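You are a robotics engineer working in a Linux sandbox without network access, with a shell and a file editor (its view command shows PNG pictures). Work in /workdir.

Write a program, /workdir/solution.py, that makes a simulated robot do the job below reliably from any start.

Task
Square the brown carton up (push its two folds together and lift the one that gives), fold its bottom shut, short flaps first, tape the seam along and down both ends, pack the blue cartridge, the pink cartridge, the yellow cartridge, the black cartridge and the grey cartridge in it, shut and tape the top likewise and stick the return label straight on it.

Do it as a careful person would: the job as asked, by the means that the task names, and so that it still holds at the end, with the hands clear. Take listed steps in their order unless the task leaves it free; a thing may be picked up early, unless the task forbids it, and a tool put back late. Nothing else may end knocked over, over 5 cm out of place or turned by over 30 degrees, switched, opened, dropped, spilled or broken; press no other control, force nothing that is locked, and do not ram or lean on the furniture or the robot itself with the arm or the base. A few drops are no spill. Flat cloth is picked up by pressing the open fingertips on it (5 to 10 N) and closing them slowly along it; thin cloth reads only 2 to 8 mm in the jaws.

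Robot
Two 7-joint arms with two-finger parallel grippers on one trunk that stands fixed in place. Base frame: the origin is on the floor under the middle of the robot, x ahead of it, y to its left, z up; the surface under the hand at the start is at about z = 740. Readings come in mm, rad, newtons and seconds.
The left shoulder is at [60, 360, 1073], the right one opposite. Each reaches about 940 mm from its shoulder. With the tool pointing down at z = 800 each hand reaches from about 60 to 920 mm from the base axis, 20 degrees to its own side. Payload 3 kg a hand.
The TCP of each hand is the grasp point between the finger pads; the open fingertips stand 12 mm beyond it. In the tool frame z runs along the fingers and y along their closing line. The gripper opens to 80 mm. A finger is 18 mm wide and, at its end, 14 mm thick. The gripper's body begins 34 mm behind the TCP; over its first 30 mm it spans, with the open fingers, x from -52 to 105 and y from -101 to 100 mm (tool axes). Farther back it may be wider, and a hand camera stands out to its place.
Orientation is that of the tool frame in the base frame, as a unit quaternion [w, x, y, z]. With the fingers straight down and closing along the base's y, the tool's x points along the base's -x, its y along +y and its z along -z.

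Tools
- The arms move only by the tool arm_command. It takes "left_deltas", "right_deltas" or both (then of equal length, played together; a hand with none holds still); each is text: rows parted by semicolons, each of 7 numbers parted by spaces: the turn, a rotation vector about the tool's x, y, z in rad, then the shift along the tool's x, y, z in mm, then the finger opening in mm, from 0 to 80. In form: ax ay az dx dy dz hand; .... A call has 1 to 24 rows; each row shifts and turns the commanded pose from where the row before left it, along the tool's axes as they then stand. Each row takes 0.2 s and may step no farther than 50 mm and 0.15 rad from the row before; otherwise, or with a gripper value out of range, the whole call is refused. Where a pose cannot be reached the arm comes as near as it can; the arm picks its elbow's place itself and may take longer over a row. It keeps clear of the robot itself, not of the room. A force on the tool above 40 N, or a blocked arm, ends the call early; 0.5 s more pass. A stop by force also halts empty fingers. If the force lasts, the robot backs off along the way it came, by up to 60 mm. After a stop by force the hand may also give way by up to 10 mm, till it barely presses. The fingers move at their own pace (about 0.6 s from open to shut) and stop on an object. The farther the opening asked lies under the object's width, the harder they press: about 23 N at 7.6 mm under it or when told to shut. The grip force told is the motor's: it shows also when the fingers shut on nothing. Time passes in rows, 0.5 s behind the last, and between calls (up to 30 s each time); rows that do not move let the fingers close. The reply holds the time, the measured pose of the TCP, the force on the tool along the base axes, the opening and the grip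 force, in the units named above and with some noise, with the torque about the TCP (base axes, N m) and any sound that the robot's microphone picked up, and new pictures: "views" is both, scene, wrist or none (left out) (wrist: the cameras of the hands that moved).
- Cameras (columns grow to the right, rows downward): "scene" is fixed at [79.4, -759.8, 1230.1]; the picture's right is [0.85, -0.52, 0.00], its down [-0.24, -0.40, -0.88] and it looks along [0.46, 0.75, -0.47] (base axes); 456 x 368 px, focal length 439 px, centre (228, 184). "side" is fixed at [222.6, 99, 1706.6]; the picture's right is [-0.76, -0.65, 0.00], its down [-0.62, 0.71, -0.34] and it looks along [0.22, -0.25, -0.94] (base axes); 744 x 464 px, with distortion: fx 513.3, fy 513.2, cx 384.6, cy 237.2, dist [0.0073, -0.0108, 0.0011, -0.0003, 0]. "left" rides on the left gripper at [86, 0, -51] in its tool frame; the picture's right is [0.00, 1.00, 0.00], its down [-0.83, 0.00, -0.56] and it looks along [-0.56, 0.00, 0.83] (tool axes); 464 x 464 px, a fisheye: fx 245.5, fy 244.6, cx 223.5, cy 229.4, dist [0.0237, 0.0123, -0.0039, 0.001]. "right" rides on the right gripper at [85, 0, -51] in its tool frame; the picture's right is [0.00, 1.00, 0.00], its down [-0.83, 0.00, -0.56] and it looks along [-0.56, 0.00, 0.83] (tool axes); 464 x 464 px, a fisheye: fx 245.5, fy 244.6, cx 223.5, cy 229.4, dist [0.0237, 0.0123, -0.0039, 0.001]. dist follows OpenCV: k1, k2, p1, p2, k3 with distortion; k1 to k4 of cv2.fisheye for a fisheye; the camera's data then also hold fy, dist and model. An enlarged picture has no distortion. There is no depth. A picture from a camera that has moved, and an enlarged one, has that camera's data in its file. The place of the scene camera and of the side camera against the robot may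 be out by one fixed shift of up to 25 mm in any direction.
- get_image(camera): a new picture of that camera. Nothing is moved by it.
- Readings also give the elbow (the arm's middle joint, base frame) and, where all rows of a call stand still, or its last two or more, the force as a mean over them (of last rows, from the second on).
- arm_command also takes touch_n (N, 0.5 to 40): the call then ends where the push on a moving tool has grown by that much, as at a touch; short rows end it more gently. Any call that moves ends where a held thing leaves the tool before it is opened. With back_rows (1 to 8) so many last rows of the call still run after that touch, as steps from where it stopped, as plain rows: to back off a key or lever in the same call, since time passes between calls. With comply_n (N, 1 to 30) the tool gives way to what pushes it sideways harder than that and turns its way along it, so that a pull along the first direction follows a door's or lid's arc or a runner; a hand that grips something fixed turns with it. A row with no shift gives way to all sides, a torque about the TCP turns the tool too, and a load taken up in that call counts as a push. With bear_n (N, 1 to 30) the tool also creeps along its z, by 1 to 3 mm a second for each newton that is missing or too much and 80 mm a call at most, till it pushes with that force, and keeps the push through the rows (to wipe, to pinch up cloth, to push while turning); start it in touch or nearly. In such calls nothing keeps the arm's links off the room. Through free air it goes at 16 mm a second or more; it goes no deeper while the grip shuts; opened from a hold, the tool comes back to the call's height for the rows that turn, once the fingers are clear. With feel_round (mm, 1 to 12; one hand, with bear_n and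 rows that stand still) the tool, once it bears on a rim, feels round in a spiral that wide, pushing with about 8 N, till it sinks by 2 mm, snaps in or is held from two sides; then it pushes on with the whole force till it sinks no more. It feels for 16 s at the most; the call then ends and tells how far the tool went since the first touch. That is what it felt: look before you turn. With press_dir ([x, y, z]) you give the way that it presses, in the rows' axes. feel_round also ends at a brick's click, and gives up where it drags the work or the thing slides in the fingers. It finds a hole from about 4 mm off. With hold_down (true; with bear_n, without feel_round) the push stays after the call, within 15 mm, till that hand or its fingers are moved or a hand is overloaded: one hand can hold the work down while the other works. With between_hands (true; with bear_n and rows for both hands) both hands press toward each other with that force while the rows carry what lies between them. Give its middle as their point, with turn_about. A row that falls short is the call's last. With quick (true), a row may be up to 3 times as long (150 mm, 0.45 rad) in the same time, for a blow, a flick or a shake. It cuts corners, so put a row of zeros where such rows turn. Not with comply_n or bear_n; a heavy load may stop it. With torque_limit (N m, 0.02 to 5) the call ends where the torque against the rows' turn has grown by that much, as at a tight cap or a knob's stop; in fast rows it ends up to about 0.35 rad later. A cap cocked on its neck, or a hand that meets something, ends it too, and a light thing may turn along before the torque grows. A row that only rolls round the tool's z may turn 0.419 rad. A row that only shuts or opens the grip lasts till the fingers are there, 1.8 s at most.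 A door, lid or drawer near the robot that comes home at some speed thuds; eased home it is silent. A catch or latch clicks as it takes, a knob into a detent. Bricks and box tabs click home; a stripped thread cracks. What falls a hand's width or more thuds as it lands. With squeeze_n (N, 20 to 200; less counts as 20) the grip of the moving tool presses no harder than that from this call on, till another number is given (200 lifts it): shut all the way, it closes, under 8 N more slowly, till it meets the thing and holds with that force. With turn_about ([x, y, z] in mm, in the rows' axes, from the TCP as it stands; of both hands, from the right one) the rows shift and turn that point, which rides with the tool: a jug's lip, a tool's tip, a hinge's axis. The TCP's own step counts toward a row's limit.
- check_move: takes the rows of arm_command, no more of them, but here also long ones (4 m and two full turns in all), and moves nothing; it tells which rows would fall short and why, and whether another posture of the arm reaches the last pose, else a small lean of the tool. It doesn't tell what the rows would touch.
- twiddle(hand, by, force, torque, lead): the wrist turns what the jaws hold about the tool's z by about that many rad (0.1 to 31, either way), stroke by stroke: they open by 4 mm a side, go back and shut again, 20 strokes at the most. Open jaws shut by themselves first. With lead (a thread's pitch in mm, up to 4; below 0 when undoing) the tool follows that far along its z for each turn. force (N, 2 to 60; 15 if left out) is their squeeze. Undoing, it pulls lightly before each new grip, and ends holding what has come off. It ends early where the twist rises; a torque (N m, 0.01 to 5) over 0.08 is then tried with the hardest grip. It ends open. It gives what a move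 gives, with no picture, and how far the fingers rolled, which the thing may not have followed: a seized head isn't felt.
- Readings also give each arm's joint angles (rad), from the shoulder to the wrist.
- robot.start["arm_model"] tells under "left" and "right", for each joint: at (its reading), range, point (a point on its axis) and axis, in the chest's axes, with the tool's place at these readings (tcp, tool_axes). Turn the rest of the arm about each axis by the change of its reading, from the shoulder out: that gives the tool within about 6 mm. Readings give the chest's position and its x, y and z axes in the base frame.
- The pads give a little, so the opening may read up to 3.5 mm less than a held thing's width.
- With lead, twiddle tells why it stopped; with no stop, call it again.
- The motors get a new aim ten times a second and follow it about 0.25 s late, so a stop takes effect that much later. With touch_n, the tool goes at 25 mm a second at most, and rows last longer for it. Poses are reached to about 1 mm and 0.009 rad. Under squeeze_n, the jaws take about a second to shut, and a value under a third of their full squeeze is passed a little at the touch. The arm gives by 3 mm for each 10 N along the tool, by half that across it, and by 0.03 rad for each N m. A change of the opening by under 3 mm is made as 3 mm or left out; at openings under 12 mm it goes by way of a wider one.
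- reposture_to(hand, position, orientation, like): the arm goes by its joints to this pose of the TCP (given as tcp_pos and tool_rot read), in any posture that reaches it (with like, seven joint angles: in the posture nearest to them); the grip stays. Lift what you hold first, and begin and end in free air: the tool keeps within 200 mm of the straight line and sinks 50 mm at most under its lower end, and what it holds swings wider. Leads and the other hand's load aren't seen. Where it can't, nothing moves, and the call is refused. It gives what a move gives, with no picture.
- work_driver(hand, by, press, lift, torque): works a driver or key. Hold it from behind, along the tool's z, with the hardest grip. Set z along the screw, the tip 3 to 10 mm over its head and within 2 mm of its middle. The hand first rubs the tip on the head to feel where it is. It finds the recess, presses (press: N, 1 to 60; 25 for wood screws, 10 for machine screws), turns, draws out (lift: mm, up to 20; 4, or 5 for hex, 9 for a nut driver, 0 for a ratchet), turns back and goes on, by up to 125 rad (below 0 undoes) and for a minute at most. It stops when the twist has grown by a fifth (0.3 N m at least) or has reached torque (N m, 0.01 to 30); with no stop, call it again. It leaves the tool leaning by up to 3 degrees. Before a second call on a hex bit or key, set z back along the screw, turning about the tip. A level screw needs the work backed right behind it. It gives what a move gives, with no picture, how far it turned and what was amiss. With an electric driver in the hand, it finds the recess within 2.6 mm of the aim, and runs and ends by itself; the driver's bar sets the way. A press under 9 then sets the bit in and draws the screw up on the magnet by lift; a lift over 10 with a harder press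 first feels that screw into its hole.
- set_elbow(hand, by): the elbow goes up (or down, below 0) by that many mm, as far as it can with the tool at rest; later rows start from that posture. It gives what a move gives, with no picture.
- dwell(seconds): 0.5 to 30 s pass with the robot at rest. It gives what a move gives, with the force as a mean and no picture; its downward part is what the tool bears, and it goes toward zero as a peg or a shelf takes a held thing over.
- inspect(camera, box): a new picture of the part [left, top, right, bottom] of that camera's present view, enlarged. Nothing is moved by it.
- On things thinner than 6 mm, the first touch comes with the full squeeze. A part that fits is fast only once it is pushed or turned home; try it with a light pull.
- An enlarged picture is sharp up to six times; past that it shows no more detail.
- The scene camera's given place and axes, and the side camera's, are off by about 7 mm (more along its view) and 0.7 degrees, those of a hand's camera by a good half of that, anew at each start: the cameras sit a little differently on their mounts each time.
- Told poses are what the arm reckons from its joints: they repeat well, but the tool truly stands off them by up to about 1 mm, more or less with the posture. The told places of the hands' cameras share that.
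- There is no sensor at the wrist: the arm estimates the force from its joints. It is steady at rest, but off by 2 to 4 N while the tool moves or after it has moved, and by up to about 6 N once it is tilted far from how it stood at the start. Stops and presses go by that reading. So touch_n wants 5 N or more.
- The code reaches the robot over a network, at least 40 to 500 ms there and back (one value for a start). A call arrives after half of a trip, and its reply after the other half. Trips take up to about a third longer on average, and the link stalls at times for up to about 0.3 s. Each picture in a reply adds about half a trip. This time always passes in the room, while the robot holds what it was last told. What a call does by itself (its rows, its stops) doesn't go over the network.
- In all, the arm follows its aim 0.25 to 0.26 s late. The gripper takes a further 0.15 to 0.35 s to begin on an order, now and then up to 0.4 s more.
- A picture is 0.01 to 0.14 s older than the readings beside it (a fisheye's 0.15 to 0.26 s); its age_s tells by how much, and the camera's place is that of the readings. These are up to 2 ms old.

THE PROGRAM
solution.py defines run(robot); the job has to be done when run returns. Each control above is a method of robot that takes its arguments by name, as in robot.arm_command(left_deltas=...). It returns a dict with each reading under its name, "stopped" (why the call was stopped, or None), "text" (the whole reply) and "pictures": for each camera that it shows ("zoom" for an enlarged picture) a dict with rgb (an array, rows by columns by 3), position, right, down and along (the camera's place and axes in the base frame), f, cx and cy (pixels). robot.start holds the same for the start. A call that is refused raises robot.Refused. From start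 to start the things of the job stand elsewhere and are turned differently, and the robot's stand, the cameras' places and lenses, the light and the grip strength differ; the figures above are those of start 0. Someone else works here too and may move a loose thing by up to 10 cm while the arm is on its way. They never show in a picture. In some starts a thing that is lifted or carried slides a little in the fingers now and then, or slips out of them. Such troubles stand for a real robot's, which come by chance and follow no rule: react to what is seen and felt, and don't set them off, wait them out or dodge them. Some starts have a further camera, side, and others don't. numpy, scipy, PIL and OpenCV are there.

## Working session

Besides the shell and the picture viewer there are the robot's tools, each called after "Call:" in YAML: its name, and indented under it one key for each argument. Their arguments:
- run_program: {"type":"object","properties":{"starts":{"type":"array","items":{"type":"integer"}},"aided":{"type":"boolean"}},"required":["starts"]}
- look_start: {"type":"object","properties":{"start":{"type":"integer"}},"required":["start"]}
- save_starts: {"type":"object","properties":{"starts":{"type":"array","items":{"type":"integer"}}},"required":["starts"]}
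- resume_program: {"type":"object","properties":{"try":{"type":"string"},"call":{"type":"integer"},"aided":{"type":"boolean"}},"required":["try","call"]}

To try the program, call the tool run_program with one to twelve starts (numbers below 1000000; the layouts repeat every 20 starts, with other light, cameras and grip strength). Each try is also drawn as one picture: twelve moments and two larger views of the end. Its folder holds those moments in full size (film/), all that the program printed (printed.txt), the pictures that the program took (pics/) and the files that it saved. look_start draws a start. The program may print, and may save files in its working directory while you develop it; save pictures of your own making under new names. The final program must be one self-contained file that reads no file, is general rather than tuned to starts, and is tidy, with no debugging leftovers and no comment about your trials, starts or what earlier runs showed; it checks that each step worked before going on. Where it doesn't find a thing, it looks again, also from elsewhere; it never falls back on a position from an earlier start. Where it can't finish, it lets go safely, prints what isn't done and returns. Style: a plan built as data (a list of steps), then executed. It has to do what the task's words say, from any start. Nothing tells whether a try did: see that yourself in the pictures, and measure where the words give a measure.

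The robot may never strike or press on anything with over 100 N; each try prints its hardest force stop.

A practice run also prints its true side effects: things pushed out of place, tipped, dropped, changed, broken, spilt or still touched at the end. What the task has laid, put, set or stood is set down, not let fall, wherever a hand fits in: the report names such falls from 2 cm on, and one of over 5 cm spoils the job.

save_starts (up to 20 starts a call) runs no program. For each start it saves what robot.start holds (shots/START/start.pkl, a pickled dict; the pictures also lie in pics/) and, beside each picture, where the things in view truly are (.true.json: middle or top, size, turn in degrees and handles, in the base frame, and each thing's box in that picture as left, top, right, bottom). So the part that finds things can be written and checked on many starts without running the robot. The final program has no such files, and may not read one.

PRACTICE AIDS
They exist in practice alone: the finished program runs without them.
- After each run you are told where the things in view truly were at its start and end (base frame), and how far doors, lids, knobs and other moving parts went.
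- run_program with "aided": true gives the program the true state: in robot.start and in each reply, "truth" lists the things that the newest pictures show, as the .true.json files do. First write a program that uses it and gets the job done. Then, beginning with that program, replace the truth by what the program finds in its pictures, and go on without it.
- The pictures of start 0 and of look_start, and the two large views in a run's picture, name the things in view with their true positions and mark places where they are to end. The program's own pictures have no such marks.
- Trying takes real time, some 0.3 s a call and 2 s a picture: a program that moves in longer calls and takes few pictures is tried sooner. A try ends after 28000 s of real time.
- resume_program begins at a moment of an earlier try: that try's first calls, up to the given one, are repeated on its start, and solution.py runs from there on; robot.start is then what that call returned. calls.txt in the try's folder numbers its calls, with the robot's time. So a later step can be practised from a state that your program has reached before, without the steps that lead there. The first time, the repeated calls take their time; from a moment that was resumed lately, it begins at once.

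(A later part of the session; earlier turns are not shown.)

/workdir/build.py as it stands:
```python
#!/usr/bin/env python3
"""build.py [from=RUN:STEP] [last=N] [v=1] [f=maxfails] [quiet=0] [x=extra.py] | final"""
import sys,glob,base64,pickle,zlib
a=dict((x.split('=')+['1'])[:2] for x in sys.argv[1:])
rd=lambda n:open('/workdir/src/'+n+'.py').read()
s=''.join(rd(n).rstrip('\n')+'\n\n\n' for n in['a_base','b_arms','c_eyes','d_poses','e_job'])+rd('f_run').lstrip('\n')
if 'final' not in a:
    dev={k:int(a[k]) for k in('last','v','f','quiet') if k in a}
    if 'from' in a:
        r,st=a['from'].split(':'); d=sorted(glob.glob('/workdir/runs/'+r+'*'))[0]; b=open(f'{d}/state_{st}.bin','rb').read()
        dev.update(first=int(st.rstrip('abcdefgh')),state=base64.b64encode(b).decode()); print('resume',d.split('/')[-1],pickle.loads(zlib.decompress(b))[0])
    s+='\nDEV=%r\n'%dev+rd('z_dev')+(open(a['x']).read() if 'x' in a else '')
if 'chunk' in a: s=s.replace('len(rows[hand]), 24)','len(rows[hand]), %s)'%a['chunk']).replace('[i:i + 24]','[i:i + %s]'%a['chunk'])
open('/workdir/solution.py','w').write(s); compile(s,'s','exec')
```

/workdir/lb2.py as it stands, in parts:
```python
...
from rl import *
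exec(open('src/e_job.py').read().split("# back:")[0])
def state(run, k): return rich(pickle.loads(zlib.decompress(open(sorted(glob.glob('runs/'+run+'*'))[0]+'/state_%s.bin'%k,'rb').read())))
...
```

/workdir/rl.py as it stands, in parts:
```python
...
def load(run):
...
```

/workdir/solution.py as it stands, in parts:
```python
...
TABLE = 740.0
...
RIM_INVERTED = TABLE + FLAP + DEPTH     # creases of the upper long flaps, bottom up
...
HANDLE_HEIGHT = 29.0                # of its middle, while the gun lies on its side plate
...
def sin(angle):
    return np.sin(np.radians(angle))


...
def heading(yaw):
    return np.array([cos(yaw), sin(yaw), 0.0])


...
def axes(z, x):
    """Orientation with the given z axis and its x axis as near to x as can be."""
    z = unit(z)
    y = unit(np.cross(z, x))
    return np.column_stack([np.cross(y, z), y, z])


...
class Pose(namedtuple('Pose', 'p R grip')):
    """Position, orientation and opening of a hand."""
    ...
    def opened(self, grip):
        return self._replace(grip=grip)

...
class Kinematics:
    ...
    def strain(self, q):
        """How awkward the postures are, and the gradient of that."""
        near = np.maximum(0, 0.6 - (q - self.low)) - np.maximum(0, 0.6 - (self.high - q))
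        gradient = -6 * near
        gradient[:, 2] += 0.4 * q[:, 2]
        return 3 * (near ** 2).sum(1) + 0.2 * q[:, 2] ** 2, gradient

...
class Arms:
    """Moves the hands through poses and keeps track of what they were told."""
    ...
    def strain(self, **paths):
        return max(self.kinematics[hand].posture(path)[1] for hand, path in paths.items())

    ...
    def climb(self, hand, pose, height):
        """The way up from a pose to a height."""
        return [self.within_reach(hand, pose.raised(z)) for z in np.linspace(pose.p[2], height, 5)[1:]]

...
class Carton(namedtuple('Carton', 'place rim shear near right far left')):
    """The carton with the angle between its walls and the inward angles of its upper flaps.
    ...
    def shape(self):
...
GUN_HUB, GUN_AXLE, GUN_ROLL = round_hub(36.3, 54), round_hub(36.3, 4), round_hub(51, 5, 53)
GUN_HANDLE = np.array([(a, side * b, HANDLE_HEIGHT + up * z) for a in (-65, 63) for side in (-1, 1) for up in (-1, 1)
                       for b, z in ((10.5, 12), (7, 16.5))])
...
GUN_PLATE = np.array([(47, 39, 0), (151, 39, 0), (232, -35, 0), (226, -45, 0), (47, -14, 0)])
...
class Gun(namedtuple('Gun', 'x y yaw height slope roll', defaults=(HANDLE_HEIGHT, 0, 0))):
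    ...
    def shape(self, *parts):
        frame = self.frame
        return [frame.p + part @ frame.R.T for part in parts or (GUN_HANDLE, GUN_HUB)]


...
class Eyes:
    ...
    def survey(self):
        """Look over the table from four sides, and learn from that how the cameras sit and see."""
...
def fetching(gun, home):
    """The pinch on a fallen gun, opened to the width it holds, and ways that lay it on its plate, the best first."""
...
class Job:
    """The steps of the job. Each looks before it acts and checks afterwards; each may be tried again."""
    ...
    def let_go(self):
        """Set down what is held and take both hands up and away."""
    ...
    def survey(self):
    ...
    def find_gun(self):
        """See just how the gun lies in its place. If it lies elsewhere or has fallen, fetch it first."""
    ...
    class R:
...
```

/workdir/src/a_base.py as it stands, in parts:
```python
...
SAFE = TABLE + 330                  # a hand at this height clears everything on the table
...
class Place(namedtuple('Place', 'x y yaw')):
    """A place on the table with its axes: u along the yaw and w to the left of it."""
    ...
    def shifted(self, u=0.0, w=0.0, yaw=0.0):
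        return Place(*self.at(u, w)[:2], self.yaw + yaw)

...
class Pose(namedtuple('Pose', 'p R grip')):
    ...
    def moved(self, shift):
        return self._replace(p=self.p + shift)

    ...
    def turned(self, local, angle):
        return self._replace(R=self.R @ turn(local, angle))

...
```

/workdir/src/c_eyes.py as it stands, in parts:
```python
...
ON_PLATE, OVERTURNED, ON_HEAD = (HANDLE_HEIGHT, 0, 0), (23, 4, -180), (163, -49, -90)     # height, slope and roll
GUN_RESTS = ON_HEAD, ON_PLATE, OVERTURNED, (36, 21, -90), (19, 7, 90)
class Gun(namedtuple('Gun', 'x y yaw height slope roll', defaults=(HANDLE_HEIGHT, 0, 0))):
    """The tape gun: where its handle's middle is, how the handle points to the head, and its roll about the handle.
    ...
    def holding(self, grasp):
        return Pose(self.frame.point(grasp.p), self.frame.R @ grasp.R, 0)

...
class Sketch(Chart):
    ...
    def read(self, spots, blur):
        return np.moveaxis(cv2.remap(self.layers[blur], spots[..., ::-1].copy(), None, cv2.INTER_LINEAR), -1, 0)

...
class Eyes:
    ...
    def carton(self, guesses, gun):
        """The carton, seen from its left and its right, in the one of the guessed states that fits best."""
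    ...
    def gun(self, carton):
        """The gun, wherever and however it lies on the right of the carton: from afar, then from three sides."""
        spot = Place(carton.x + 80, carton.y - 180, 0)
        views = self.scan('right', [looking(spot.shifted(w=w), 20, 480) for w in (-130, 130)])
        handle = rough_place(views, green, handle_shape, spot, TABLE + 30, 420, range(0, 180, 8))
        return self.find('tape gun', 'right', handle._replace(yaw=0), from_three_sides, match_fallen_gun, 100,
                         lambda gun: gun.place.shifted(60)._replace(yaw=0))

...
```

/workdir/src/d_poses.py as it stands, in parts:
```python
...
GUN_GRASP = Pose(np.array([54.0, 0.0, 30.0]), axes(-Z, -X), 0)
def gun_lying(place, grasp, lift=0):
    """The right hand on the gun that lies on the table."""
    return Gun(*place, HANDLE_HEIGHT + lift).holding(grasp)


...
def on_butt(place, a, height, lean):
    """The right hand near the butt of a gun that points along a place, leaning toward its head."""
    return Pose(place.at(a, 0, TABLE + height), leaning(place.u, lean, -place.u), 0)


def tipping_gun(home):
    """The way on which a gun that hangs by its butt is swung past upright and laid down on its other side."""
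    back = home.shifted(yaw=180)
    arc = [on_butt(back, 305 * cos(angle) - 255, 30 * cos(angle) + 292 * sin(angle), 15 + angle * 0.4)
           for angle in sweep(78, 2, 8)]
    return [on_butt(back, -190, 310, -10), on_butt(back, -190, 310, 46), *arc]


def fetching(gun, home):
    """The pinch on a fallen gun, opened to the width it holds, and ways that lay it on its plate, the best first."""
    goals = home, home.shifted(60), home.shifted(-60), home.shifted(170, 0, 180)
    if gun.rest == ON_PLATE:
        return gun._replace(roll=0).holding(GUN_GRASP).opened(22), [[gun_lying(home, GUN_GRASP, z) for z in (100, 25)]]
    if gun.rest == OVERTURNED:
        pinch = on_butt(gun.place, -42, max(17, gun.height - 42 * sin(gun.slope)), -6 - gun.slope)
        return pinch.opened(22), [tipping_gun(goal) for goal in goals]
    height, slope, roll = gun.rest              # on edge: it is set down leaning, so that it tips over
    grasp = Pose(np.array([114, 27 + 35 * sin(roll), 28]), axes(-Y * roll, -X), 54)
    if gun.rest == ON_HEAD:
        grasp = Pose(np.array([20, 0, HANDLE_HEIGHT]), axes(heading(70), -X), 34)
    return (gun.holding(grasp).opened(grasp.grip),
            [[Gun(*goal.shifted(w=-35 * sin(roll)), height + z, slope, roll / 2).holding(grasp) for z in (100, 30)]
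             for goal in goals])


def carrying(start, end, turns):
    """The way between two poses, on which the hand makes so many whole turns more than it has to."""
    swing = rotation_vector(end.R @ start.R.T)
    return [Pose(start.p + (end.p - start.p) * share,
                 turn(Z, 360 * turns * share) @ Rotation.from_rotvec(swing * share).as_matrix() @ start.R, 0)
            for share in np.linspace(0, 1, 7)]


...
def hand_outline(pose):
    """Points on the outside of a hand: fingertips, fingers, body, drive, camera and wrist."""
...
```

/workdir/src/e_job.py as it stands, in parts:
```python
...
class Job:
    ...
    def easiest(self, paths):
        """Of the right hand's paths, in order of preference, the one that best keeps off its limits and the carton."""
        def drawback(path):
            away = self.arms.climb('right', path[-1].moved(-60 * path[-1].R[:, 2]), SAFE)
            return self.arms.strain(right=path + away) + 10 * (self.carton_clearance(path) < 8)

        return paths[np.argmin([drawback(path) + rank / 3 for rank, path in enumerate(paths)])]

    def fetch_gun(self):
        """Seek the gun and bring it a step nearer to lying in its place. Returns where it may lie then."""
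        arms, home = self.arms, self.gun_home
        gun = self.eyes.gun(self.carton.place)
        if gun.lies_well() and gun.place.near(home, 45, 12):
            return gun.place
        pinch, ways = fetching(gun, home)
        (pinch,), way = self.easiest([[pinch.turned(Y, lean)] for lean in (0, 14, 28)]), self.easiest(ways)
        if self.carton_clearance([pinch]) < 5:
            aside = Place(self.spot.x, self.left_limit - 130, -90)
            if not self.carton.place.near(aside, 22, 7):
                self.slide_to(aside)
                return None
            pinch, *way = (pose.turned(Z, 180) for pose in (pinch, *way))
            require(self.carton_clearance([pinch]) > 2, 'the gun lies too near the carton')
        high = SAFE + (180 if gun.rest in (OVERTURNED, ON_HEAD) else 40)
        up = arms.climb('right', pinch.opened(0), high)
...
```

```bash
cd /workdir && ./build.py final && grep -n "class Gun(" -A32 src/c_eyes.py && grep -n "    def gun(" -A28 src/c_eyes.py && grep -n "def turned" -A4 src/a_base.py && cat > gl.py <<'E'
import pickle,glob,types,numpy as np
from solution import *
st=pickle.load(open(sorted(glob.glob('shots/*/start.pkl'))[0],'rb'))
arms=Arms(types.SimpleNamespace(start=st))
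print(arms.kinematics['right'].low,arms.kinematics['right'].high)
home=Place(450,-600,0)
def cost(p):
    away=arms.climb('right',p.moved(-60*p.R[:,2]),SAFE)
    return arms.strain(right=[p]+away)
for rest in GUN_RESTS:
    if rest==OVERTURNED: continue
    print(rest)
    for c in ((290,-550),(300,-720),(480,-600),(650,-560),(650,-740)):
        row=[]
        for yaw in range(-180,180,45):
            pl=Place(*c,yaw).shifted(-85,-17)
            pinch,ways=fetching(Gun(*pl,*rest),home)
            row.append('/'.join('%.0f'%min(99,10*cost(pinch.turned(Y,l))) for l in (-14,0,14,28))+'|%.0f'%min(99,10*cost(pinch.turned(Z,180))))
        print('  ',c,' '.join('%-15s'%r for r in row))
E
time python3 gl.py
```

```text
362:class Gun(namedtuple('Gun', 'x y yaw height slope roll', defaults=(HANDLE_HEIGHT, 0, 0))):
363-    """The tape gun: where its handle's middle is, how the handle points to the head, and its roll about the handle.
364-
365-    Its own frame lies on the table under that middle while it rests on its side plate, as it should.
366-    """
367-
368-    @property
369-    def place(self):
370-        return Place(*self[:3])
371-
372-    @property
373-    def rest(self):
374-        """The nearest of the ways in which it can rest on the table."""
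375-        return min(GUN_RESTS, key=lambda rest: np.abs(wrap(np.subtract(self[4:], rest[1:]))).sum())
376-
377-    @property
378-    def frame(self):
379-        R = turn(Z, self.yaw) @ turn(Y, -self.slope) @ turn(X, self.roll)
380-        return Pose(self.place.at(z=TABLE + self.height) - R[:, 2] * HANDLE_HEIGHT, R, 0)
381-
382-    def lies_well(self):
383-        return abs(self.slope) < 4 and abs(wrap(self.roll)) < 8
384-
385-    def holding(self, grasp):
386-        return Pose(self.frame.point(grasp.p), self.frame.R @ grasp.R, 0)
387-
388-    def shape(self, *parts):
389-        frame = self.frame
390-        return [frame.p + part @ frame.R.T for part in parts or (GUN_HANDLE, GUN_HUB)]
391-
392-
393-class GunChart(Chart):
394-    """A chart that draws the green parts of a gun, but for what its side plate and its tape hide."""
728:    def gun(self, carton):
729-        """The gun, wherever and however it lies on the right of the carton: from afar, then from three sides."""
730-        spot = Place(carton.x + 80, carton.y - 180, 0)
731-        views = self.scan('right', [looking(spot.shifted(w=w), 20, 480) for w in (-130, 130)])
732-        handle = rough_place(views, green, handle_shape, spot, TABLE + 30, 420, range(0, 180, 8))
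733-        return self.find('tape gun', 'right', handle._replace(yaw=0), from_three_sides, match_fallen_gun, 100,
734-                         lambda gun: gun.place.shifted(60)._replace(yaw=0))
735-
736-    def feeder(self):
737-        return match_feeder(self.scan('left', [looking(Place(560, 180, 0), back, 480, 0) for back in (200, 20)]))
143:    def turned(self, local, angle):
144-        return self._replace(R=self.R @ turn(local, angle))
145-
146-    def point(self, local):
147-        return self.p + self.R @ local
[-2.86234 -1.72788 -2.86234  0.10472 -2.86234 -0.57596 -3.64774] [2.86234 1.72788 2.86234 3.03687 2.86234 3.12414 2.07694]
(163, -49, -90)
   (290, -550) 10/99/99/99|99  23/10/9/7|10    99/9/5/3|9      99/7/3/1|7      12/6/3/1|8      8/7/5/4|12      7/9/58/99|12    8/99/11/99|80  
   (300, -720) 5/2/2/3|2       2/1/0/0|1       2/0/0/0|0       1/0/0/0|2       1/0/0/0|7       0/0/0/0|11      0/1/2/2|2       4/4/9/29|3     
   (480, -600) 7/7/2/1|0       1/0/0/0|0       0/0/0/0|0       0/0/0/0|0       0/0/0/0|6       0/0/0/0|6       0/0/0/0|3       0/0/1/4|0      
   (650, -560) 3/3/3/1|0       4/1/0/0|0       0/0/0/0|0       0/0/0/0|0       0/0/0/0|2       0/0/0/0|5       0/0/0/0|1       0/0/0/0|0      
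   (650, -740) 5/5/3/0|0       1/0/0/0|0       0/0/0/0|0       0/0/0/97|0      0/0/0/66|7      0/0/0/0|3       0/0/0/0|0       0/0/0/0|0      
(29.0, 0, 0)
   (290, -550) 10/13/58/99|9   14/99/99/10|99  99/99/10/5|99   99/99/8/3|99    99/99/7/3|15    8/10/8/6|9      4/8/10/65|8     3/8/99/99|8    
   (300, -720) 8/8/4/3|1       8/2/1/0|2       5/3/0/0|3       6/2/0/0|6       2/1/0/0|17      0/0/0/0|0       0/0/1/2|0       1/2/8/27|0     
   (480, -600) 5/7/7/6|0       7/6/1/0|0       2/0/0/0|0       3/1/0/0|1       1/0/0/0|8       0/0/0/0|3       0/0/0/0|0       0/0/0/1|0      
   (650, -560) 2/2/4/5|0       5/5/4/1|0       0/0/0/0|0       0/0/0/0|0       0/0/0/0|4       0/0/0/0|4       0/0/0/0|0       0/0/0/0|0      
   (650, -740) 5/5/5/5|0       3/2/1/0|0       0/0/0/0|0       0/0/0/0|0       0/0/0/0|6       0/0/0/0|1       0/0/0/0|0       0/0/0/0|0      
(36, 21, -90)
   (290, -550) 6/11/13/99|7    14/14/99/82|9   99/99/99/9|99   99/99/99/7|99   99/99/10/6|99   6/7/8/8|7       2/5/8/74|5      2/5/10/99|5    
   (300, -720) 7/8/8/7|0       8/8/2/1|2       12/4/2/0|4      5/4/1/0|13      1/1/1/0|1       0/0/0/1|0       0/0/0/2|0       1/1/2/5|0      
   (480, -600) 4/6/7/8|0       6/7/7/1|0       7/2/0/0|1       10/2/0/0|2      1/1/0/0|7       0/0/0/0|0       0/0/0/0|0       0/0/0/1|0      
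   (650, -560) 2/2/3/4|0       6/5/5/4|0       3/1/0/0|0       2/0/0/0|0       0/0/0/0|4       0/0/0/0|1       0/0/0/0|0       0/0/0/0|0      
   (650, -740) 5/5/5/5|0       4/3/2/1|0       1/0/0/0|0       0/0/0/0|0       0/0/0/0|6       0/0/0/0|0       0/0/0/0|0       38/0/0/0|0     
(19, 7, 90)
   (290, -550) 11/12/99/99|80  14/99/84/9|81   99/84/9/5|81    99/68/6/3|64    99/10/6/3|11    7/8/8/6|8       5/9/61/99|9     5/12/99/99|10  
   (300, -720) 8/8/7/4|1       8/2/1/0|1       4/2/0/0|2       4/1/0/0|5       1/1/0/0|9       0/0/1/0|0       0/1/2/4|1       1/2/5/9|1      
   (480, -600) 6/7/8/8|0       7/7/1/0|0       2/0/0/0|0       2/0/0/0|0       1/0/0/0|7       0/0/0/0|2       0/0/0/0|0       0/0/1/3|0      
   (650, -560) 2/3/5/6|0       5/5/4/1|0       1/0/0/0|0       0/0/0/0|0       0/0/0/0|3       0/0/0/0|4       0/0/0/0|0       0/0/0/0|0      
   (650, -740) 6/5/5/5|0       3/2/1/0|0       0/0/0/0|0       0/0/0/0|0       0/0/0/0|6       0/0/0/0|1       0/0/0/0|0       0/0/0/0|0      
real	0m20.069s
user	0m20.124s
sys	0m0.068s
```

```bash
cd /workdir && cp -r src old/src_124 && python3 - <<'E'
def sub(f,a,b,n=1):
    s=open(f).read(); assert s.count(a)==n,(a,s.count(a)); open(f,'w').write(s.replace(a,b))
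D,E='src/d_poses.py','src/e_job.py'
s=open(D).read(); i=s.index('def fetching('); j=s.index('def carrying(')
new='''def fetching(gun, home):
    """Pinches on a fallen gun, opened to what they hold, each with ways that lay it on its plate; the best first.

    Where the arm can't reach with the fingers upright they lean, as far as the hand stays clear of the gun.
    """
    goals = home, home.shifted(60), home.shifted(-60), home.shifted(170, 0, 180)
    if gun.rest == ON_PLATE:
        grasps = [GUN_GRASP.moved(abs(lean) / 6 * Z - max(lean, 0) / 2 * X).turned(Y, lean) for lean in (0, 18, -14)]
        return [(gun._replace(roll=0).holding(grasp).opened(22), [[gun_lying(home, grasp, z) for z in (100, 25)]])
                for grasp in grasps]
    if gun.rest == OVERTURNED:
        pinch = on_butt(gun.place, -42, max(17, gun.height - 42 * sin(gun.slope)), -6 - gun.slope)
        return [(pinch.turned(Y, lean).opened(22), [tipping_gun(goal) for goal in goals]) for lean in (0, 14, 28)]
    height, slope, roll = gun.rest              # on edge: it is set down leaning, so that it tips over
    upright = Pose(np.array([114, 27 + 35 * sin(roll), 28]), axes(-Y * roll, -X), 54)
    if gun.rest == ON_HEAD:
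        upright = Pose(np.array([20, 0, HANDLE_HEIGHT]), axes(heading(70), -X), 34)
    return [(gun.holding(grasp).opened(grasp.grip),
             [[Gun(*goal.shifted(w=-35 * sin(roll)), height + z, slope, roll / 2).holding(grasp) for z in (100, 30)]
              for goal in goals]) for grasp in (upright.turned(Y, lean) for lean in (0, 14, 28))]


'''
open(D,'w').write(s[:i]+new+s[j:])
sub(E,'''"""Of the right hand's paths, in order of preference, the one that best keeps off its limits and the carton."""''','''"""Which of the right hand's paths, in order of preference, best keeps off its limits and the carton."""''')
sub(E,"return paths[np.argmin([drawback(path) + rank / 3 for rank, path in enumerate(paths)])]","return np.argmin([drawback(path) + rank / 3 for rank, path in enumerate(paths)])")
sub(E,'''        pinch, ways = fetching(gun, home)
        (pinch,), way = self.easiest([[pinch.turned(Y, lean)] for lean in (0, 14, 28)]), self.easiest(ways)
''','''        options = fetching(gun, home)
        pinch, ways = options[self.easiest([[pinch] for pinch, _ in options])]
        way = ways[self.easiest(ways)]
''')
E
./build.py final && python3 tidy.py && grep -n "easiest" solution.py && cat > gl.py <<'E'
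import pickle,glob,types,numpy as np
from solution import *
st=pickle.load(open(sorted(glob.glob('shots/*/start.pkl'))[0],'rb'))
arms=Arms(types.SimpleNamespace(start=st))
home=Place(400,-600,0)
def cost(p):
    p=p if isinstance(p,list) else [p]
    away=arms.climb('right',p[-1].moved(-60*p[-1].R[:,2]),SAFE)
    return arms.strain(right=p+away)
for c in ((280,-500),(290,-550),(330,-550),(290,-620)):
    row=[]
    for yaw in range(-180,180,45):
        pl=Place(*c,yaw).shifted(-85,-17)
        row.append('/'.join('%.0f'%min(99,10*cost(p)) for p,w in fetching(Gun(*pl),home)))
    print('  ',c,' '.join('%-11s'%r for r in row))
for h in (Place(370,-500,-22),Place(360,-680,14),Place(430,-650,-27),Place(600,-620,11),Place(460,-600,23)):
    print(h,[['%.0f'%min(99,10*min(cost(w) for w in ws)) for p,ws in fetching(Gun(300,-550,0,*r),h)] for r in GUN_RESTS if r!=OVERTURNED])
# clearance of the hand from the gun itself
from scipy.spatial import Delaunay
for r in GUN_RESTS:
  g=Gun(400,-600,0,*r); F=g.frame; out=[]
  for p,_ in fetching(g,home):
    best=99
    for back in (0,10,20,30,45):
        q=(hand_outline(p.moved(-back*p.R[:,2]).opened(p.grip+23))-F.p)@F.R
        roll=np.maximum(np.hypot(q[:,0]-120,q[:,1]-25)-51,np.maximum(q[:,2]-54,-q[:,2]))
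        hd=np.max(np.abs(q-[0,0,29])-[65,11,17],1)
        best=min(best,roll.min(),hd.min())
    out.append(round(best,1))
  print(r,out)
E
python3 gl.py; sed -n '/^class Eyes/,/def survey/p' src/c_eyes.py | head -70
```

```text
lines 2071 long [] trail [] triple blank 0
store-only attrs []
[]
1639:    def easiest(self, paths):
1654:        pinch, ways = options[self.easiest([[pinch] for pinch, _ in options])]
1655:        way = ways[self.easiest(ways)]
   (280, -500) 19/99/9     99/99/15    99/99/99    99/51/99    99/10/99    99/65/99    61/99/7     68/99/5    
   (290, -550) 13/99/10    99/90/14    99/9/99     99/7/99     99/6/99     10/8/8      8/10/4      8/99/3     
   (330, -550) 13/11/8     10/8/11     11/6/64     23/5/99     9/4/51      7/5/6       5/7/2       5/10/1     
   (290, -620) 11/8/10     8/6/11      9/4/30      9/3/99      7/3/9       5/4/3       4/6/1       4/9/1      
Place(x=370, y=-500, yaw=-22) [['0', '0', '0'], ['3', '0', '8'], ['0', '0', '0'], ['0', '0', '0']]
Place(x=360, y=-680, yaw=14) [['0', '0', '0'], ['0', '0', '1'], ['0', '0', '0'], ['0', '0', '0']]
Place(x=430, y=-650, yaw=-27) [['0', '0', '0'], ['0', '0', '0'], ['0', '0', '0'], ['0', '0', '0']]
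Place(x=600, y=-620, yaw=11) [['0', '0', '0'], ['0', '0', '0'], ['0', '0', '0'], ['0', '0', '0']]
Place(x=460, y=-600, yaw=23) [['0', '0', '0'], ['0', '0', '0'], ['0', '0', '0'], ['0', '0', '0']]
(163, -49, -90) [np.float64(11.5), np.float64(11.5), np.float64(11.5)]
(29.0, 0, 0) [np.float64(6.1), np.float64(4.8), np.float64(3.4)]
(23, 4, -180) [np.float64(11.5), np.float64(11.5), np.float64(5.0)]
(36, 21, -90) [np.float64(10.5), np.float64(10.5), np.float64(9.3)]
(19, 7, 90) [np.float64(10.5), np.float64(10.5), np.float64(10.5)]
class Eyes:
    """Finds the things with the hands' cameras."""

    def __init__(self, robot, arms):
        self.robot, self.arms = robot, arms
        self.mounts = {hand: np.zeros(6) for hand in HANDS}
        self.whites = {hand: np.ones(3) for hand in HANDS}
        self.views = {}

    def view(self, hand):
        picture = self.robot.get_image(camera=hand)['pictures'][hand]
        return View(picture, self.arms.width(hand), self.mounts[hand], self.whites[hand])

    def look(self, **poses):
        self.arms.bring(**{hand: [pose] for hand, pose in poses.items()})
        self.arms.move(**{hand: self.arms.within_reach(hand, pose) for hand, pose in poses.items()}, slack=60)
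        return {hand: self.view(hand) for hand in poses}

    def survey(self):
```

```bash
cd /workdir && sed -n '/def survey/,/def scan/p' src/c_eyes.py | head -30; grep -h -o '"name": "green tape gun", "centre": \[[^]]*\], "size": \[[^]]*\], "yaw": [-0-9.]*' shots/8/*.json shots/8/*/*.json shots/28/*.json 2>/dev/null | head -2; python3 - <<'E'
import glob,json
for f in glob.glob('/workdir/shots/8/**/*.true.json',recursive=True):
    d=json.load(open(f)); d=d if isinstance(d,list) else d.get('things',d)
    print(f,[ (t['centre'],t['yaw']) for t in d if isinstance(t,dict) and 'gun' in t.get('name','')])
E
grep -h -m2 " gun (" runs/*_start68/printed.txt runs/*_start48/printed.txt runs/*_start28/printed.txt | head -4
```

```text
    def survey(self):
        """Look over the table from four sides, and learn from that how the cameras sit and see."""
        self.mounts = {hand: np.zeros(6) for hand in HANDS}
        self.whites = {hand: np.ones(3) for hand in HANDS}
        rounds = [self.look(left=looking(Place(600, 100, yaw), back, height, 0),
                            right=looking(Place(600, -300, yaw), back, height, 0))
                  for yaw, back, height in ((50, 280, 450), (0, 280, 500), (-50, 280, 450), (0, 20, 480))]
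        views = {hand: [pair[hand] for pair in rounds] for hand in HANDS}
        self.mounts = find_mounts(views, {hand: self.arms.pose(hand) for hand in HANDS})
        self.whites = {hand: white_of(views[hand][-1]) for hand in HANDS}
        return {hand: [View(view.picture, 80, self.mounts[hand], self.whites[hand]) for view in views[hand]]
                for hand in HANDS}

    def from_side(self, hand, spot):
        """A look across a spot from the hand's own side, as steep as the arm can reach."""
        for more in range(0, 300, 30):
            pose = looking(spot._replace(yaw=90 * SIDE[hand] - 15), 230 + more, 510 - more / 3)
            if self.arms.within_reach(hand, pose) is pose:
                break
        return pose

    def carton(self, guesses, gun):
        """The carton, seen from its left and its right, in the one of the guessed states that fits best."""
        spots = surroundings(guesses[0].middle, 120)
        for _ in range(6):
            spot = spots.pop(0)
            self.views = self.look(**{hand: self.from_side(hand, spot) for hand in HANDS})
            agreement, carton = match_carton(self.views.values(), guesses, spot, gun)
            if agreement > 0.45 and carton.middle.distance(spot) < 45:
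                return carton
/workdir/shots/8/pics/000_side.true.json []
/workdir/shots/8/pics/000_scene.true.json []
/workdir/shots/8/pics/000_right.true.json []
/workdir/shots/8/pics/000_left.true.json []
    167 gun (355 -653 10) err -0.7 -0.9 0.7
    235 gun (357 -654 10) err -1.1 -0.7 0.6
    26 gun (355 -653 9)
    29 gun (355 -652 10) err -0.9 1.2 -0.5
```

```bash
cd /workdir && cat > xg.py <<'E'


def run(robot):
    np.set_printoptions(precision=1, suppress=True, linewidth=200)
    class R:
        start = dict(robot.start); Refused = robot.Refused
        def __getattr__(self, n):
            def f(**k):
                r = getattr(robot, n)(**k)
                if n == 'get_image':
                    t = [(x['centre'], x['yaw'], x['tilt']) for x in r.get('truth', []) if 'gun' in x['name']]
                    if t != getattr(R, 't', 0) and t: print('   gun', t); R.t = t
                elif 'left_deltas' not in k and k.get('hand') != 'left' and (r['right_tcp_pos'][2] < 1000 or r['stopped']):
                    print(' ', n[:3], np.array(r['right_tcp_pos']), np.array(r['right_wrist_force']), r['right_grip_width'], r['right_finger_force'], (r['stopped'] or '')[:70])
                return r
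            return f
    job = Job(R())
    job.let_go()
    job.eyes.survey()
    job.carton = Carton(Place(438, -314, -141), RIM_INVERTED, 88.3, 90, 90, 90, 90)
    job.gun_home = Place(355, -653, 10); job.spot = Place(435, -305, -111); job.left_limit = -65
    try: job.find_gun(); print('OK', job.gun)
    except Trouble as e: print('TROUBLE', e)
E
./build.py final && cat xg.py >> solution.py
```

```text
(no output)
```

Call:
resume_program:
  try: "124_start108"
  call: 245
  aided: true

```text
start 108: the program ran to its end; ended at 677 s after 52 calls; force stops 0; side effects: none; picture: runs/126_start108/film.png
truly, at the start (base frame, mm): brown carton middle [465.0, -238.0, 742.0], turned -118.0 degrees; blue cartridge middle [440.0, -8.0, 764.0], turned -87.0 degrees; brown carton inside top [426.0, -217.0, 818.0], turned -118.0 degrees; pink cartridge middle [496.0, -7.0, 764.0], turned -92.0 degrees; yellow cartridge middle [552.0, -6.0, 764.0], turned -88.0 degrees; black cartridge middle [608.0, -4.0, 764.0], turned -86.0 degrees; grey cartridge middle [664.0, -3.0, 764.0], turned -91.0 degrees; return label middle [408.0, 146.0, 815.0], turned -94.0 degrees; label feeder middle [441.0, 144.0, 777.0], turned -94.0 degrees; cartridge tray middle [552.0, -6.0, 747.0], turned -89.0 degrees; brown carton left top flap middle [557.0, -247.0, 748.0], turned to 0.0 degrees (shut 90.0, open 0.0); brown carton left wall middle [482.0, -207.0, 748.0], turned to 2.0 degrees (shut 90.0, open 0.0); brown carton front top flap middle [544.0, -279.0, 742.0], turned to 0.0 degrees (shut 90.0, open 0.0); brown carton back wall middle [395.0, -370.0, 751.0], turned to 178.0 degrees (shut 90.0, open 0.0); brown carton back top flap middle [473.0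, -412.0, 751.0], turned to 0.0 degrees (shut 90.0, open 0.0); brown carton left bottom flap middle [407.0, -167.0, 748.0], turned to 0.0 degrees (shut 90.0, open 0.0)
truly, at the end (base frame, mm): brown carton middle [391.0, -268.0, 866.0], turned -141.0 degrees; blue cartridge middle [440.0, -8.0, 764.0], turned -87.0 degrees; brown carton inside top [439.0, -327.0, 911.0], turned -141.0 degrees; pink cartridge middle [496.0, -7.0, 764.0], turned -92.0 degrees; yellow cartridge middle [552.0, -6.0, 764.0], turned -88.0 degrees; black cartridge middle [608.0, -4.0, 764.0], turned -86.0 degrees; grey cartridge middle [664.0, -3.0, 764.0], turned -91.0 degrees; return label middle [408.0, 146.0, 815.0], turned -94.0 degrees; green tape gun middle [437.0, -621.0, 769.0], turned 10.0 degrees; brown carton right wall middle [351.0, -400.0, 866.0], turned to 88.3 degrees (shut 90.0, open 0.0); brown carton right bottom flap middle [381.0, -376.0, 912.0], turned to 92.0 degrees (shut 90.0, open 0.0); brown carton back wall middle [485.0, -389.0, 866.0], turned to 91.7 degrees (shut 90.0, open 0.0); brown carton back bottom flap middle [461.0, -360.0, 917.0], turned to 90.0 degrees (shut 90.0, open 0.0); brown carton right top flap middle [351.0, -400.0, 782.0], turned to -0.0 degrees (shut 90.0, open 0.0); brown carton back top flap middle [485.0, -389.0, 778.0], turned to 0.4 degrees (shut 90.0, open 0.0); brown carton front bottom flap middle [415.0, -297.0, 917.0], turned to 90.3 degrees (shut 90.0, open 0.0)
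truly, parts that move: brown carton left top flap turns from 90 (shut) to 0 (open) degrees: 0 at the start, 0 to 0 on the way, 0 at the end; brown carton left wall turns from 90 (shut) to 0 (open) degrees: 2 at the start, 2 to 88.3 on the way, 88.3 at the end; brown carton front top flap turns from 90 (shut) to 0 (open) degrees: 0 at the start, 0 to 0.4 on the way, 0.4 at the end; brown carton back wall turns from 90 (shut) to 0 (open) degrees: 178 at the start, 91.7 to 178 on the way, 91.7 at the end; brown carton back top flap turns from 90 (shut) to 0 (open) degrees: 0 at the start, 0 to 0.4 on the way, 0.4 at the end; brown carton left bottom flap turns from 90 (shut) to 0 (open) degrees: 0 at the start, 0 to 90 on the way, 90 at the end; brown carton right wall turns from 90 (shut) to 0 (open) degrees: 88.3 at the start, 88.3 to 88.3 on the way, 88.3 at the end; brown carton right top flap turns from 90 (shut) to 0 (open) degrees: -0 at the start, -0 to -0 on the way, -0 at the end
   gun [([289.0, -550.0, 769.0], -44.0, 0)]
  arm [ 267.6 -554.8  861.2] [ 0.6 -0.1  2. ] 44.9 0.2 
  arm [ 246.4 -534.2  777.5] [ 0.9 -1.2  2.6] 44.9 0.1 
  arm [ 246.5 -534.2  777.6] [ 1.3 -2.1  2.4] 21.8 37.0 
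  arm [ 399.1 -645.2  872.9] [ 1.8  1.  -3.3] 21.8 37.1 
  arm [ 399.  -644.8  797.9] [ 1.2 -0.3 -2.6] 21.8 37.1 
  arm [ 399.3 -645.6  777.4] [ 1.3  0.4 -1. ] 21.8 36.9 stopped in row 9 (right hand): the force on the tool changed by as muc
  arm [ 399.3 -645.6  777.4] [0.9 0.2 1.9] 44.9 0.1 
  arm [ 417.7 -641.9  834.1] [ 1.5 -0.2 -0.1] 44.9 0.1 
  arm [ 407.8 -643.2  940.6] [0.9 1.2 1. ] 79.8 0.0 
   gun [([437.0, -621.0, 769.0], 10.0, 0)]
OK Place(x=np.float64(355.9363722660853), y=np.float64(-652.9980342974316), yaw=np.float64(10.10745247810063))
```

```bash
cd /workdir && ./build.py final && python3 tidy.py && python3 - <<'E'
from solution import *
for r in GUN_RESTS:
    g=Gun(400,-600,0,*r)
    print(r,[(round(hand_outline(p.opened(p.grip+23))[:,2].min()-TABLE), round(hand_outline(ws[0][-1].opened(p.grip+23))[:,2].min()-TABLE)) for p,ws in fetching(g,Place(400,-600,0))])
    if r not in (ON_PLATE,OVERTURNED):
        h,s,ro=r; G=Gun(0,0,0,h+30,s,ro/2); print('    gun low', round(min(x[:,2].min() for x in G.shape(GUN_HANDLE,GUN_ROLL,GUN_PLATE))-TABLE))
E
diff old/final_124.py solution.py | head -80
```

```text
lines 2071 long [] trail [] triple blank 0
store-only attrs []
[]
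(163, -49, -90) [(133, 144), (133, 135), (128, 127)]
    gun low 21
(29.0, 0, 0) [(18, 43), (19, 44), (19, 44)]
(23, 4, -180) [(7, 26), (7, 26), (6, 26)]
(36, 21, -90) [(70, 60), (71, 66), (71, 68)]
    gun low 27
(19, 7, 90) [(81, 56), (81, 58), (80, 53)]
    gun low 25
1291c1291,1294
<     """The pinch on a fallen gun, opened to the width it holds, and ways that lay it on its plate, the best first."""
---
>     """Pinches on a fallen gun, opened to what they hold, each with ways that lay it on its plate; the best first.
> 
>     Where the arm can't reach with the fingers upright they lean, as far as the hand stays clear of the gun.
>     """
1294c1297,1299
<         return gun._replace(roll=0).holding(GUN_GRASP).opened(22), [[gun_lying(home, GUN_GRASP, z) for z in (100, 25)]]
---
>         grasps = [GUN_GRASP.moved(abs(lean) / 6 * Z - max(lean, 0) / 2 * X).turned(Y, lean) for lean in (0, 18, -14)]
>         return [(gun._replace(roll=0).holding(grasp).opened(22), [[gun_lying(home, grasp, z) for z in (100, 25)]])
>                 for grasp in grasps]
1297c1302
<         return pinch.opened(22), [tipping_gun(goal) for goal in goals]
---
>         return [(pinch.turned(Y, lean).opened(22), [tipping_gun(goal) for goal in goals]) for lean in (0, 14, 28)]
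1299c1304
<     grasp = Pose(np.array([114, 27 + 35 * sin(roll), 28]), axes(-Y * roll, -X), 54)
---
>     upright = Pose(np.array([114, 27 + 35 * sin(roll), 28]), axes(-Y * roll, -X), 54)
1301,1304c1306,1309
<         grasp = Pose(np.array([20, 0, HANDLE_HEIGHT]), axes(heading(70), -X), 34)
<     return (gun.holding(grasp).opened(grasp.grip),
<             [[Gun(*goal.shifted(w=-35 * sin(roll)), height + z, slope, roll / 2).holding(grasp) for z in (100, 30)]
<              for goal in goals])
---
>         upright = Pose(np.array([20, 0, HANDLE_HEIGHT]), axes(heading(70), -X), 34)
>     return [(gun.holding(grasp).opened(grasp.grip),
>              [[Gun(*goal.shifted(w=-35 * sin(roll)), height + z, slope, roll / 2).holding(grasp) for z in (100, 30)]
>               for goal in goals]) for grasp in (upright.turned(Y, lean) for lean in (0, 14, 28))]
1635c1640
<         """Of the right hand's paths, in order of preference, the one that best keeps off its limits and the carton."""
---
>         """Which of the right hand's paths, in order of preference, best keeps off its limits and the carton."""
1640c1645
<         return paths[np.argmin([drawback(path) + rank / 3 for rank, path in enumerate(paths)])]
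---
>         return np.argmin([drawback(path) + rank / 3 for rank, path in enumerate(paths)])
1648,1649c1653,1655
<         pinch, ways = fetching(gun, home)
<         (pinch,), way = self.easiest([[pinch.turned(Y, lean)] for lean in (0, 14, 28)]), self.easiest(ways)
---
>         options = fetching(gun, home)
>         pinch, ways = options[self.easiest([[pinch] for pinch, _ in options])]
>         way = ways[self.easiest(ways)]
```

Call:
run_program:
  starts: [104,112,114,116,117,119,120,122,123,125,126,128]

```text
start 104: the program ran to its end; ended at 1282 s after 589 calls; force stops 0; side effects: none; picture: runs/127_start104/film.png
truly, at the start (base frame, mm): brown carton middle [569.0, -168.0, 742.0], turned -92.0 degrees; blue cartridge middle [461.0, 77.0, 764.0], turned -91.0 degrees; brown carton inside top [524.0, -167.0, 818.0], turned -92.0 degrees; pink cartridge middle [516.0, 75.0, 764.0], turned -96.0 degrees; yellow cartridge middle [572.0, 72.0, 764.0], turned -92.0 degrees; black cartridge middle [628.0, 70.0, 764.0], turned -90.0 degrees; grey cartridge middle [684.0, 67.0, 764.0], turned -95.0 degrees; return label middle [536.0, 235.0, 815.0], turned -96.0 degrees; label feeder middle [569.0, 231.0, 777.0], turned -96.0 degrees; brown carton left wall middle [570.0, -133.0, 748.0], turned to 2.0 degrees (shut 90.0, open 0.0); brown carton front top flap middle [658.0, -172.0, 742.0], turned to 0.0 degrees (shut 90.0, open 0.0); brown carton left top flap middle [655.0, -137.0, 748.0], turned to 0.0 degrees (shut 90.0, open 0.0); brown carton back wall middle [563.0, -318.0, 751.0], turned to 178.0 degrees (shut 90.0, open 0.0); brown carton back top flap middle [652.0, -322.0, 751.0], turned to 0.0 degrees (shut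 90.0, open 0.0); brown carton left bottom flap middle [485.0, -130.0, 748.0], turned to 0.0 degrees (shut 90.0, open 0.0); brown carton front bottom flap middle [480.0, -165.0, 742.0], turned to 0.0 degrees (shut 90.0, open 0.0)
truly, at the end (base frame, mm): brown carton middle [556.0, -244.0, 792.0], turned -105.0 degrees; blue cartridge middle [426.0, -210.0, 765.0], turned -105.0 degrees; brown carton inside top [482.0, -223.0, 748.0], turned -105.0 degrees; pink cartridge middle [541.0, -238.0, 767.0], turned -105.0 degrees; yellow cartridge middle [515.0, -242.0, 766.0], turned -105.0 degrees; black cartridge middle [494.0, -227.0, 767.0], turned -105.0 degrees; grey cartridge middle [468.0, -223.0, 767.0], turned -107.0 degrees; return label middle [442.0, -207.0, 845.0], turned 165.0 degrees; label feeder middle [568.0, 231.0, 777.0], turned -97.0 degrees; green tape gun middle [576.0, -570.0, 769.0], turned -26.0 degrees; brown carton right wall middle [452.0, -334.0, 792.0], turned to 87.6 degrees (shut 90.0, open 0.0); brown carton right top flap middle [461.0, -297.0, 839.0], turned to 89.9 degrees (shut 90.0, open 0.0)
truly, parts that move: brown carton left wall turns from 90 (shut) to 0 (open) degrees: 2 at the start, 2 to 96.5 on the way, 87.6 at the end; brown carton front top flap turns from 90 (shut) to 0 (open) degrees: 0 at the start, -147.7 to 90.2 on the way, 90 at the end; brown carton left top flap turns from 90 (shut) to 0 (open) degrees: 0 at the start, 0 to 145.8 on the way, 89.9 at the end; brown carton back wall turns from 90 (shut) to 0 (open) degrees: 178 at the start, 45 to 178 on the way, 92.4 at the end; brown carton back top flap turns from 90 (shut) to 0 (open) degrees: 0 at the start, -134.7 to 90.3 on the way, 90.2 at the end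; brown carton left bottom flap turns from 90 (shut) to 0 (open) degrees: 0 at the start, 0 to 145.7 on the way, 89.7 at the end; brown carton front bottom flap turns from 90 (shut) to 0 (open) degrees: 0 at the start, 0 to 90.3 on the way, 90 at the end; brown carton right wall turns from 90 (shut) to 0 (open) degrees: 2 at the start, 2 to 135 on the way, 87.6 at the end
The carton is packed, taped and labelled.

start 112: the program ran to its end; ended at 1331 s after 608 calls; force stops 0; side effects: none; picture: runs/127_start112/film.png
truly, at the start (base frame, mm): brown carton middle [436.0, -182.0, 742.0], turned -87.0 degrees; blue cartridge middle [389.0, 5.0, 764.0], turned -86.0 degrees; brown carton inside top [392.0, -184.0, 818.0], turned -87.0 degrees; pink cartridge middle [445.0, 8.0, 764.0], turned -91.0 degrees; yellow cartridge middle [501.0, 10.0, 764.0], turned -87.0 degrees; black cartridge middle [557.0, 12.0, 764.0], turned -85.0 degrees; grey cartridge middle [613.0, 15.0, 764.0], turned -90.0 degrees; return label middle [470.0, 183.0, 815.0], turned -79.0 degrees; label feeder middle [503.0, 189.0, 777.0], turned -79.0 degrees; brown carton back wall middle [444.0, -331.0, 751.0], turned to 178.0 degrees (shut 90.0, open 0.0); brown carton back top flap middle [532.0, -327.0, 751.0], turned to 0.0 degrees (shut 90.0, open 0.0); brown carton left wall middle [435.0, -147.0, 748.0], turned to 2.0 degrees (shut 90.0, open 0.0); brown carton front top flap middle [525.0, -177.0, 742.0], turned to 0.0 degrees (shut 90.0, open 0.0); brown carton left top flap middle [519.0, -142.0, 748.0], turned to 0.0 degrees (shut 90.0, open 0.0); brown carton right wall middle [445.0, -367.0, 744.0], turned to 2.0 degrees (shut 90.0, open 0.0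); brown carton right top flap middle [530.0, -362.0, 744.0], turned to -0.0 degrees (shut 90.0, open 0.0)
truly, at the end (base frame, mm): brown carton middle [508.0, -317.0, 792.0], turned -110.0 degrees; blue cartridge middle [383.0, -267.0, 766.0], turned 70.0 degrees; brown carton inside top [436.0, -290.0, 748.0], turned -110.0 degrees; pink cartridge middle [492.0, -315.0, 767.0], turned 70.0 degrees; yellow cartridge middle [469.0, -307.0, 765.0], turned 70.0 degrees; black cartridge middle [446.0, -300.0, 767.0], turned 70.0 degrees; grey cartridge middle [423.0, -291.0, 767.0], turned 71.0 degrees; return label middle [397.0, -268.0, 845.0], turned 160.0 degrees; green tape gun middle [459.0, -618.0, 769.0], turned 12.0 degrees; label feeder middle [503.0, 189.0, 777.0], turned -79.0 degrees; brown carton right top flap middle [408.0, -361.0, 839.0], turned to 89.9 degrees (shut 90.0, open 0.0); brown carton right wall middle [396.0, -397.0, 792.0], turned to 88.2 degrees (shut 90.0, open 0.0); green two-by-four brick middle [551.0, 600.0, 752.0], turned 91.0 degrees; blue two-by-two brick middle [611.0, 583.0, 752.0], turned -92.0 degrees; brown carton front top flap middle [472.0, -304.0, 843.0], turned to 89.9 degrees (shut 90.0, open 0.0); black two-by-four building plate middle [682.0, 569.0, 745.0], turned -89.0 degrees
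truly, parts that move: brown carton back wall turns from 90 (shut) to 0 (open) degrees: 178 at the start, 45 to 178 on the way, 91.8 at the end; brown carton back top flap turns from 90 (shut) to 0 (open) degrees: 0 at the start, -139.3 to 90.3 on the way, 90.2 at the end; brown carton left wall turns from 90 (shut) to 0 (open) degrees: 2 at the start, 2 to 97.2 on the way, 88.2 at the end; brown carton front top flap turns from 90 (shut) to 0 (open) degrees: 0 at the start, -139.7 to 90.3 on the way, 89.9 at the end; brown carton left top flap turns from 90 (shut) to 0 (open) degrees: 0 at the start, 0 to 148.1 on the way, 89.9 at the end; brown carton right wall turns from 90 (shut) to 0 (open) degrees: 2 at the start, 2 to 135 on the way, 88.2 at the end; brown carton right top flap turns from 90 (shut) to 0 (open) degrees: -0 at the start, -0 to 150.1 on the way, 89.9 at the end; brown carton back bottom flap turns from 90 (shut) to 0 (open) degrees: 0 at the start, -2 to 90.3 on the way, 90 at the end
The carton is packed, taped and labelled.

start 114: the program ran to its end; ended at 1349 s after 604 calls; force stops 0; side effects: none; picture: runs/127_start114/film.png
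truly, at the start (base frame, mm): brown carton middle [538.0, -163.0, 742.0], turned -88.0 degrees; blue cartridge middle [462.0, 34.0, 764.0], turned -87.0 degrees; brown carton inside top [493.0, -164.0, 818.0], turned -88.0 degrees; pink cartridge middle [518.0, 35.0, 764.0], turned -92.0 degrees; yellow cartridge middle [574.0, 36.0, 764.0], turned -88.0 degrees; black cartridge middle [630.0, 36.0, 764.0], turned -86.0 degrees; grey cartridge middle [686.0, 37.0, 764.0], turned -91.0 degrees; return label middle [570.0, 178.0, 815.0], turned -71.0 degrees; label feeder middle [601.0, 189.0, 777.0], turned -71.0 degrees; brown carton back top flap middle [633.0, -309.0, 751.0], turned to 0.0 degrees (shut 90.0, open 0.0); brown carton back wall middle [544.0, -312.0, 751.0], turned to 178.0 degrees (shut 90.0, open 0.0); brown carton right wall middle [545.0, -348.0, 744.0], turned to 2.0 degrees (shut 90.0, open 0.0); brown carton back bottom flap middle [455.0, -316.0, 751.0], turned to 0.0 degrees (shut 90.0, open 0.0); brown carton right bottom flap middle [460.0, -351.0, 744.0], turned to -0.0 degrees (shut 90.0, open 0.0); brown carton front top flap middle [626.0, -159.0, 742.0], turned to 0.0 degrees (shut 90.0, open 0.0); cartridge tray middle [574.0, 36.0, 747.0], turned -89.0 degrees
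truly, at the end (base frame, mm): brown carton middle [555.0, -284.0, 792.0], turned -108.0 degrees; blue cartridge middle [425.0, -248.0, 767.0], turned 72.0 degrees; brown carton inside top [482.0, -261.0, 748.0], turned -108.0 degrees; pink cartridge middle [538.0, -283.0, 765.0], turned 72.0 degrees; yellow cartridge middle [515.0, -276.0, 765.0], turned 72.0 degrees; black cartridge middle [491.0, -270.0, 765.0], turned 73.0 degrees; grey cartridge middle [468.0, -262.0, 765.0], turned 72.0 degrees; return label middle [441.0, -242.0, 845.0], turned 162.0 degrees; green tape gun middle [542.0, -571.0, 769.0], turned 23.0 degrees; label feeder middle [601.0, 189.0, 777.0], turned -71.0 degrees; brown carton right top flap middle [458.0, -332.0, 838.0], turned to 92.4 degrees (shut 90.0, open 0.0); brown carton right wall middle [447.0, -369.0, 792.0], turned to 89.0 degrees (shut 90.0, open 0.0); green two-by-four brick middle [651.0, 600.0, 752.0], turned 91.0 degrees; blue two-by-two brick middle [711.0, 583.0, 752.0], turned -92.0 degrees
truly, parts that move: brown carton back top flap turns from 90 (shut) to 0 (open) degrees: 0 at the start, -131.9 to 90.4 on the way, 90.3 at the end; brown carton back wall turns from 90 (shut) to 0 (open) degrees: 178 at the start, 45 to 178 on the way, 91 at the end; brown carton right wall turns from 90 (shut) to 0 (open) degrees: 2 at the start, 2 to 135 on the way, 89 at the end; brown carton back bottom flap turns from 90 (shut) to 0 (open) degrees: 0 at the start, -2 to 90.3 on the way, 90 at the end; brown carton right bottom flap turns from 90 (shut) to 0 (open) degrees: -0 at the start, -0 to 157.3 on the way, 89.7 at the end; brown carton front top flap turns from 90 (shut) to 0 (open) degrees: 0 at the start, -151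 to 90.4 on the way, 90.2 at the end; brown carton left top flap turns from 90 (shut) to 0 (open) degrees: 0 at the start, 0 to 142.6 on the way, 90 at the end; brown carton left wall turns from 90 (shut) to 0 (open) degrees: 2 at the start, 2 to 135 on the way, 89 at the end
The carton is packed, taped and labelled.

start 116: the program ran to its end; ended at 1475 s after 629 calls; force stops 0; side effects: none; picture: runs/127_start116/film.png
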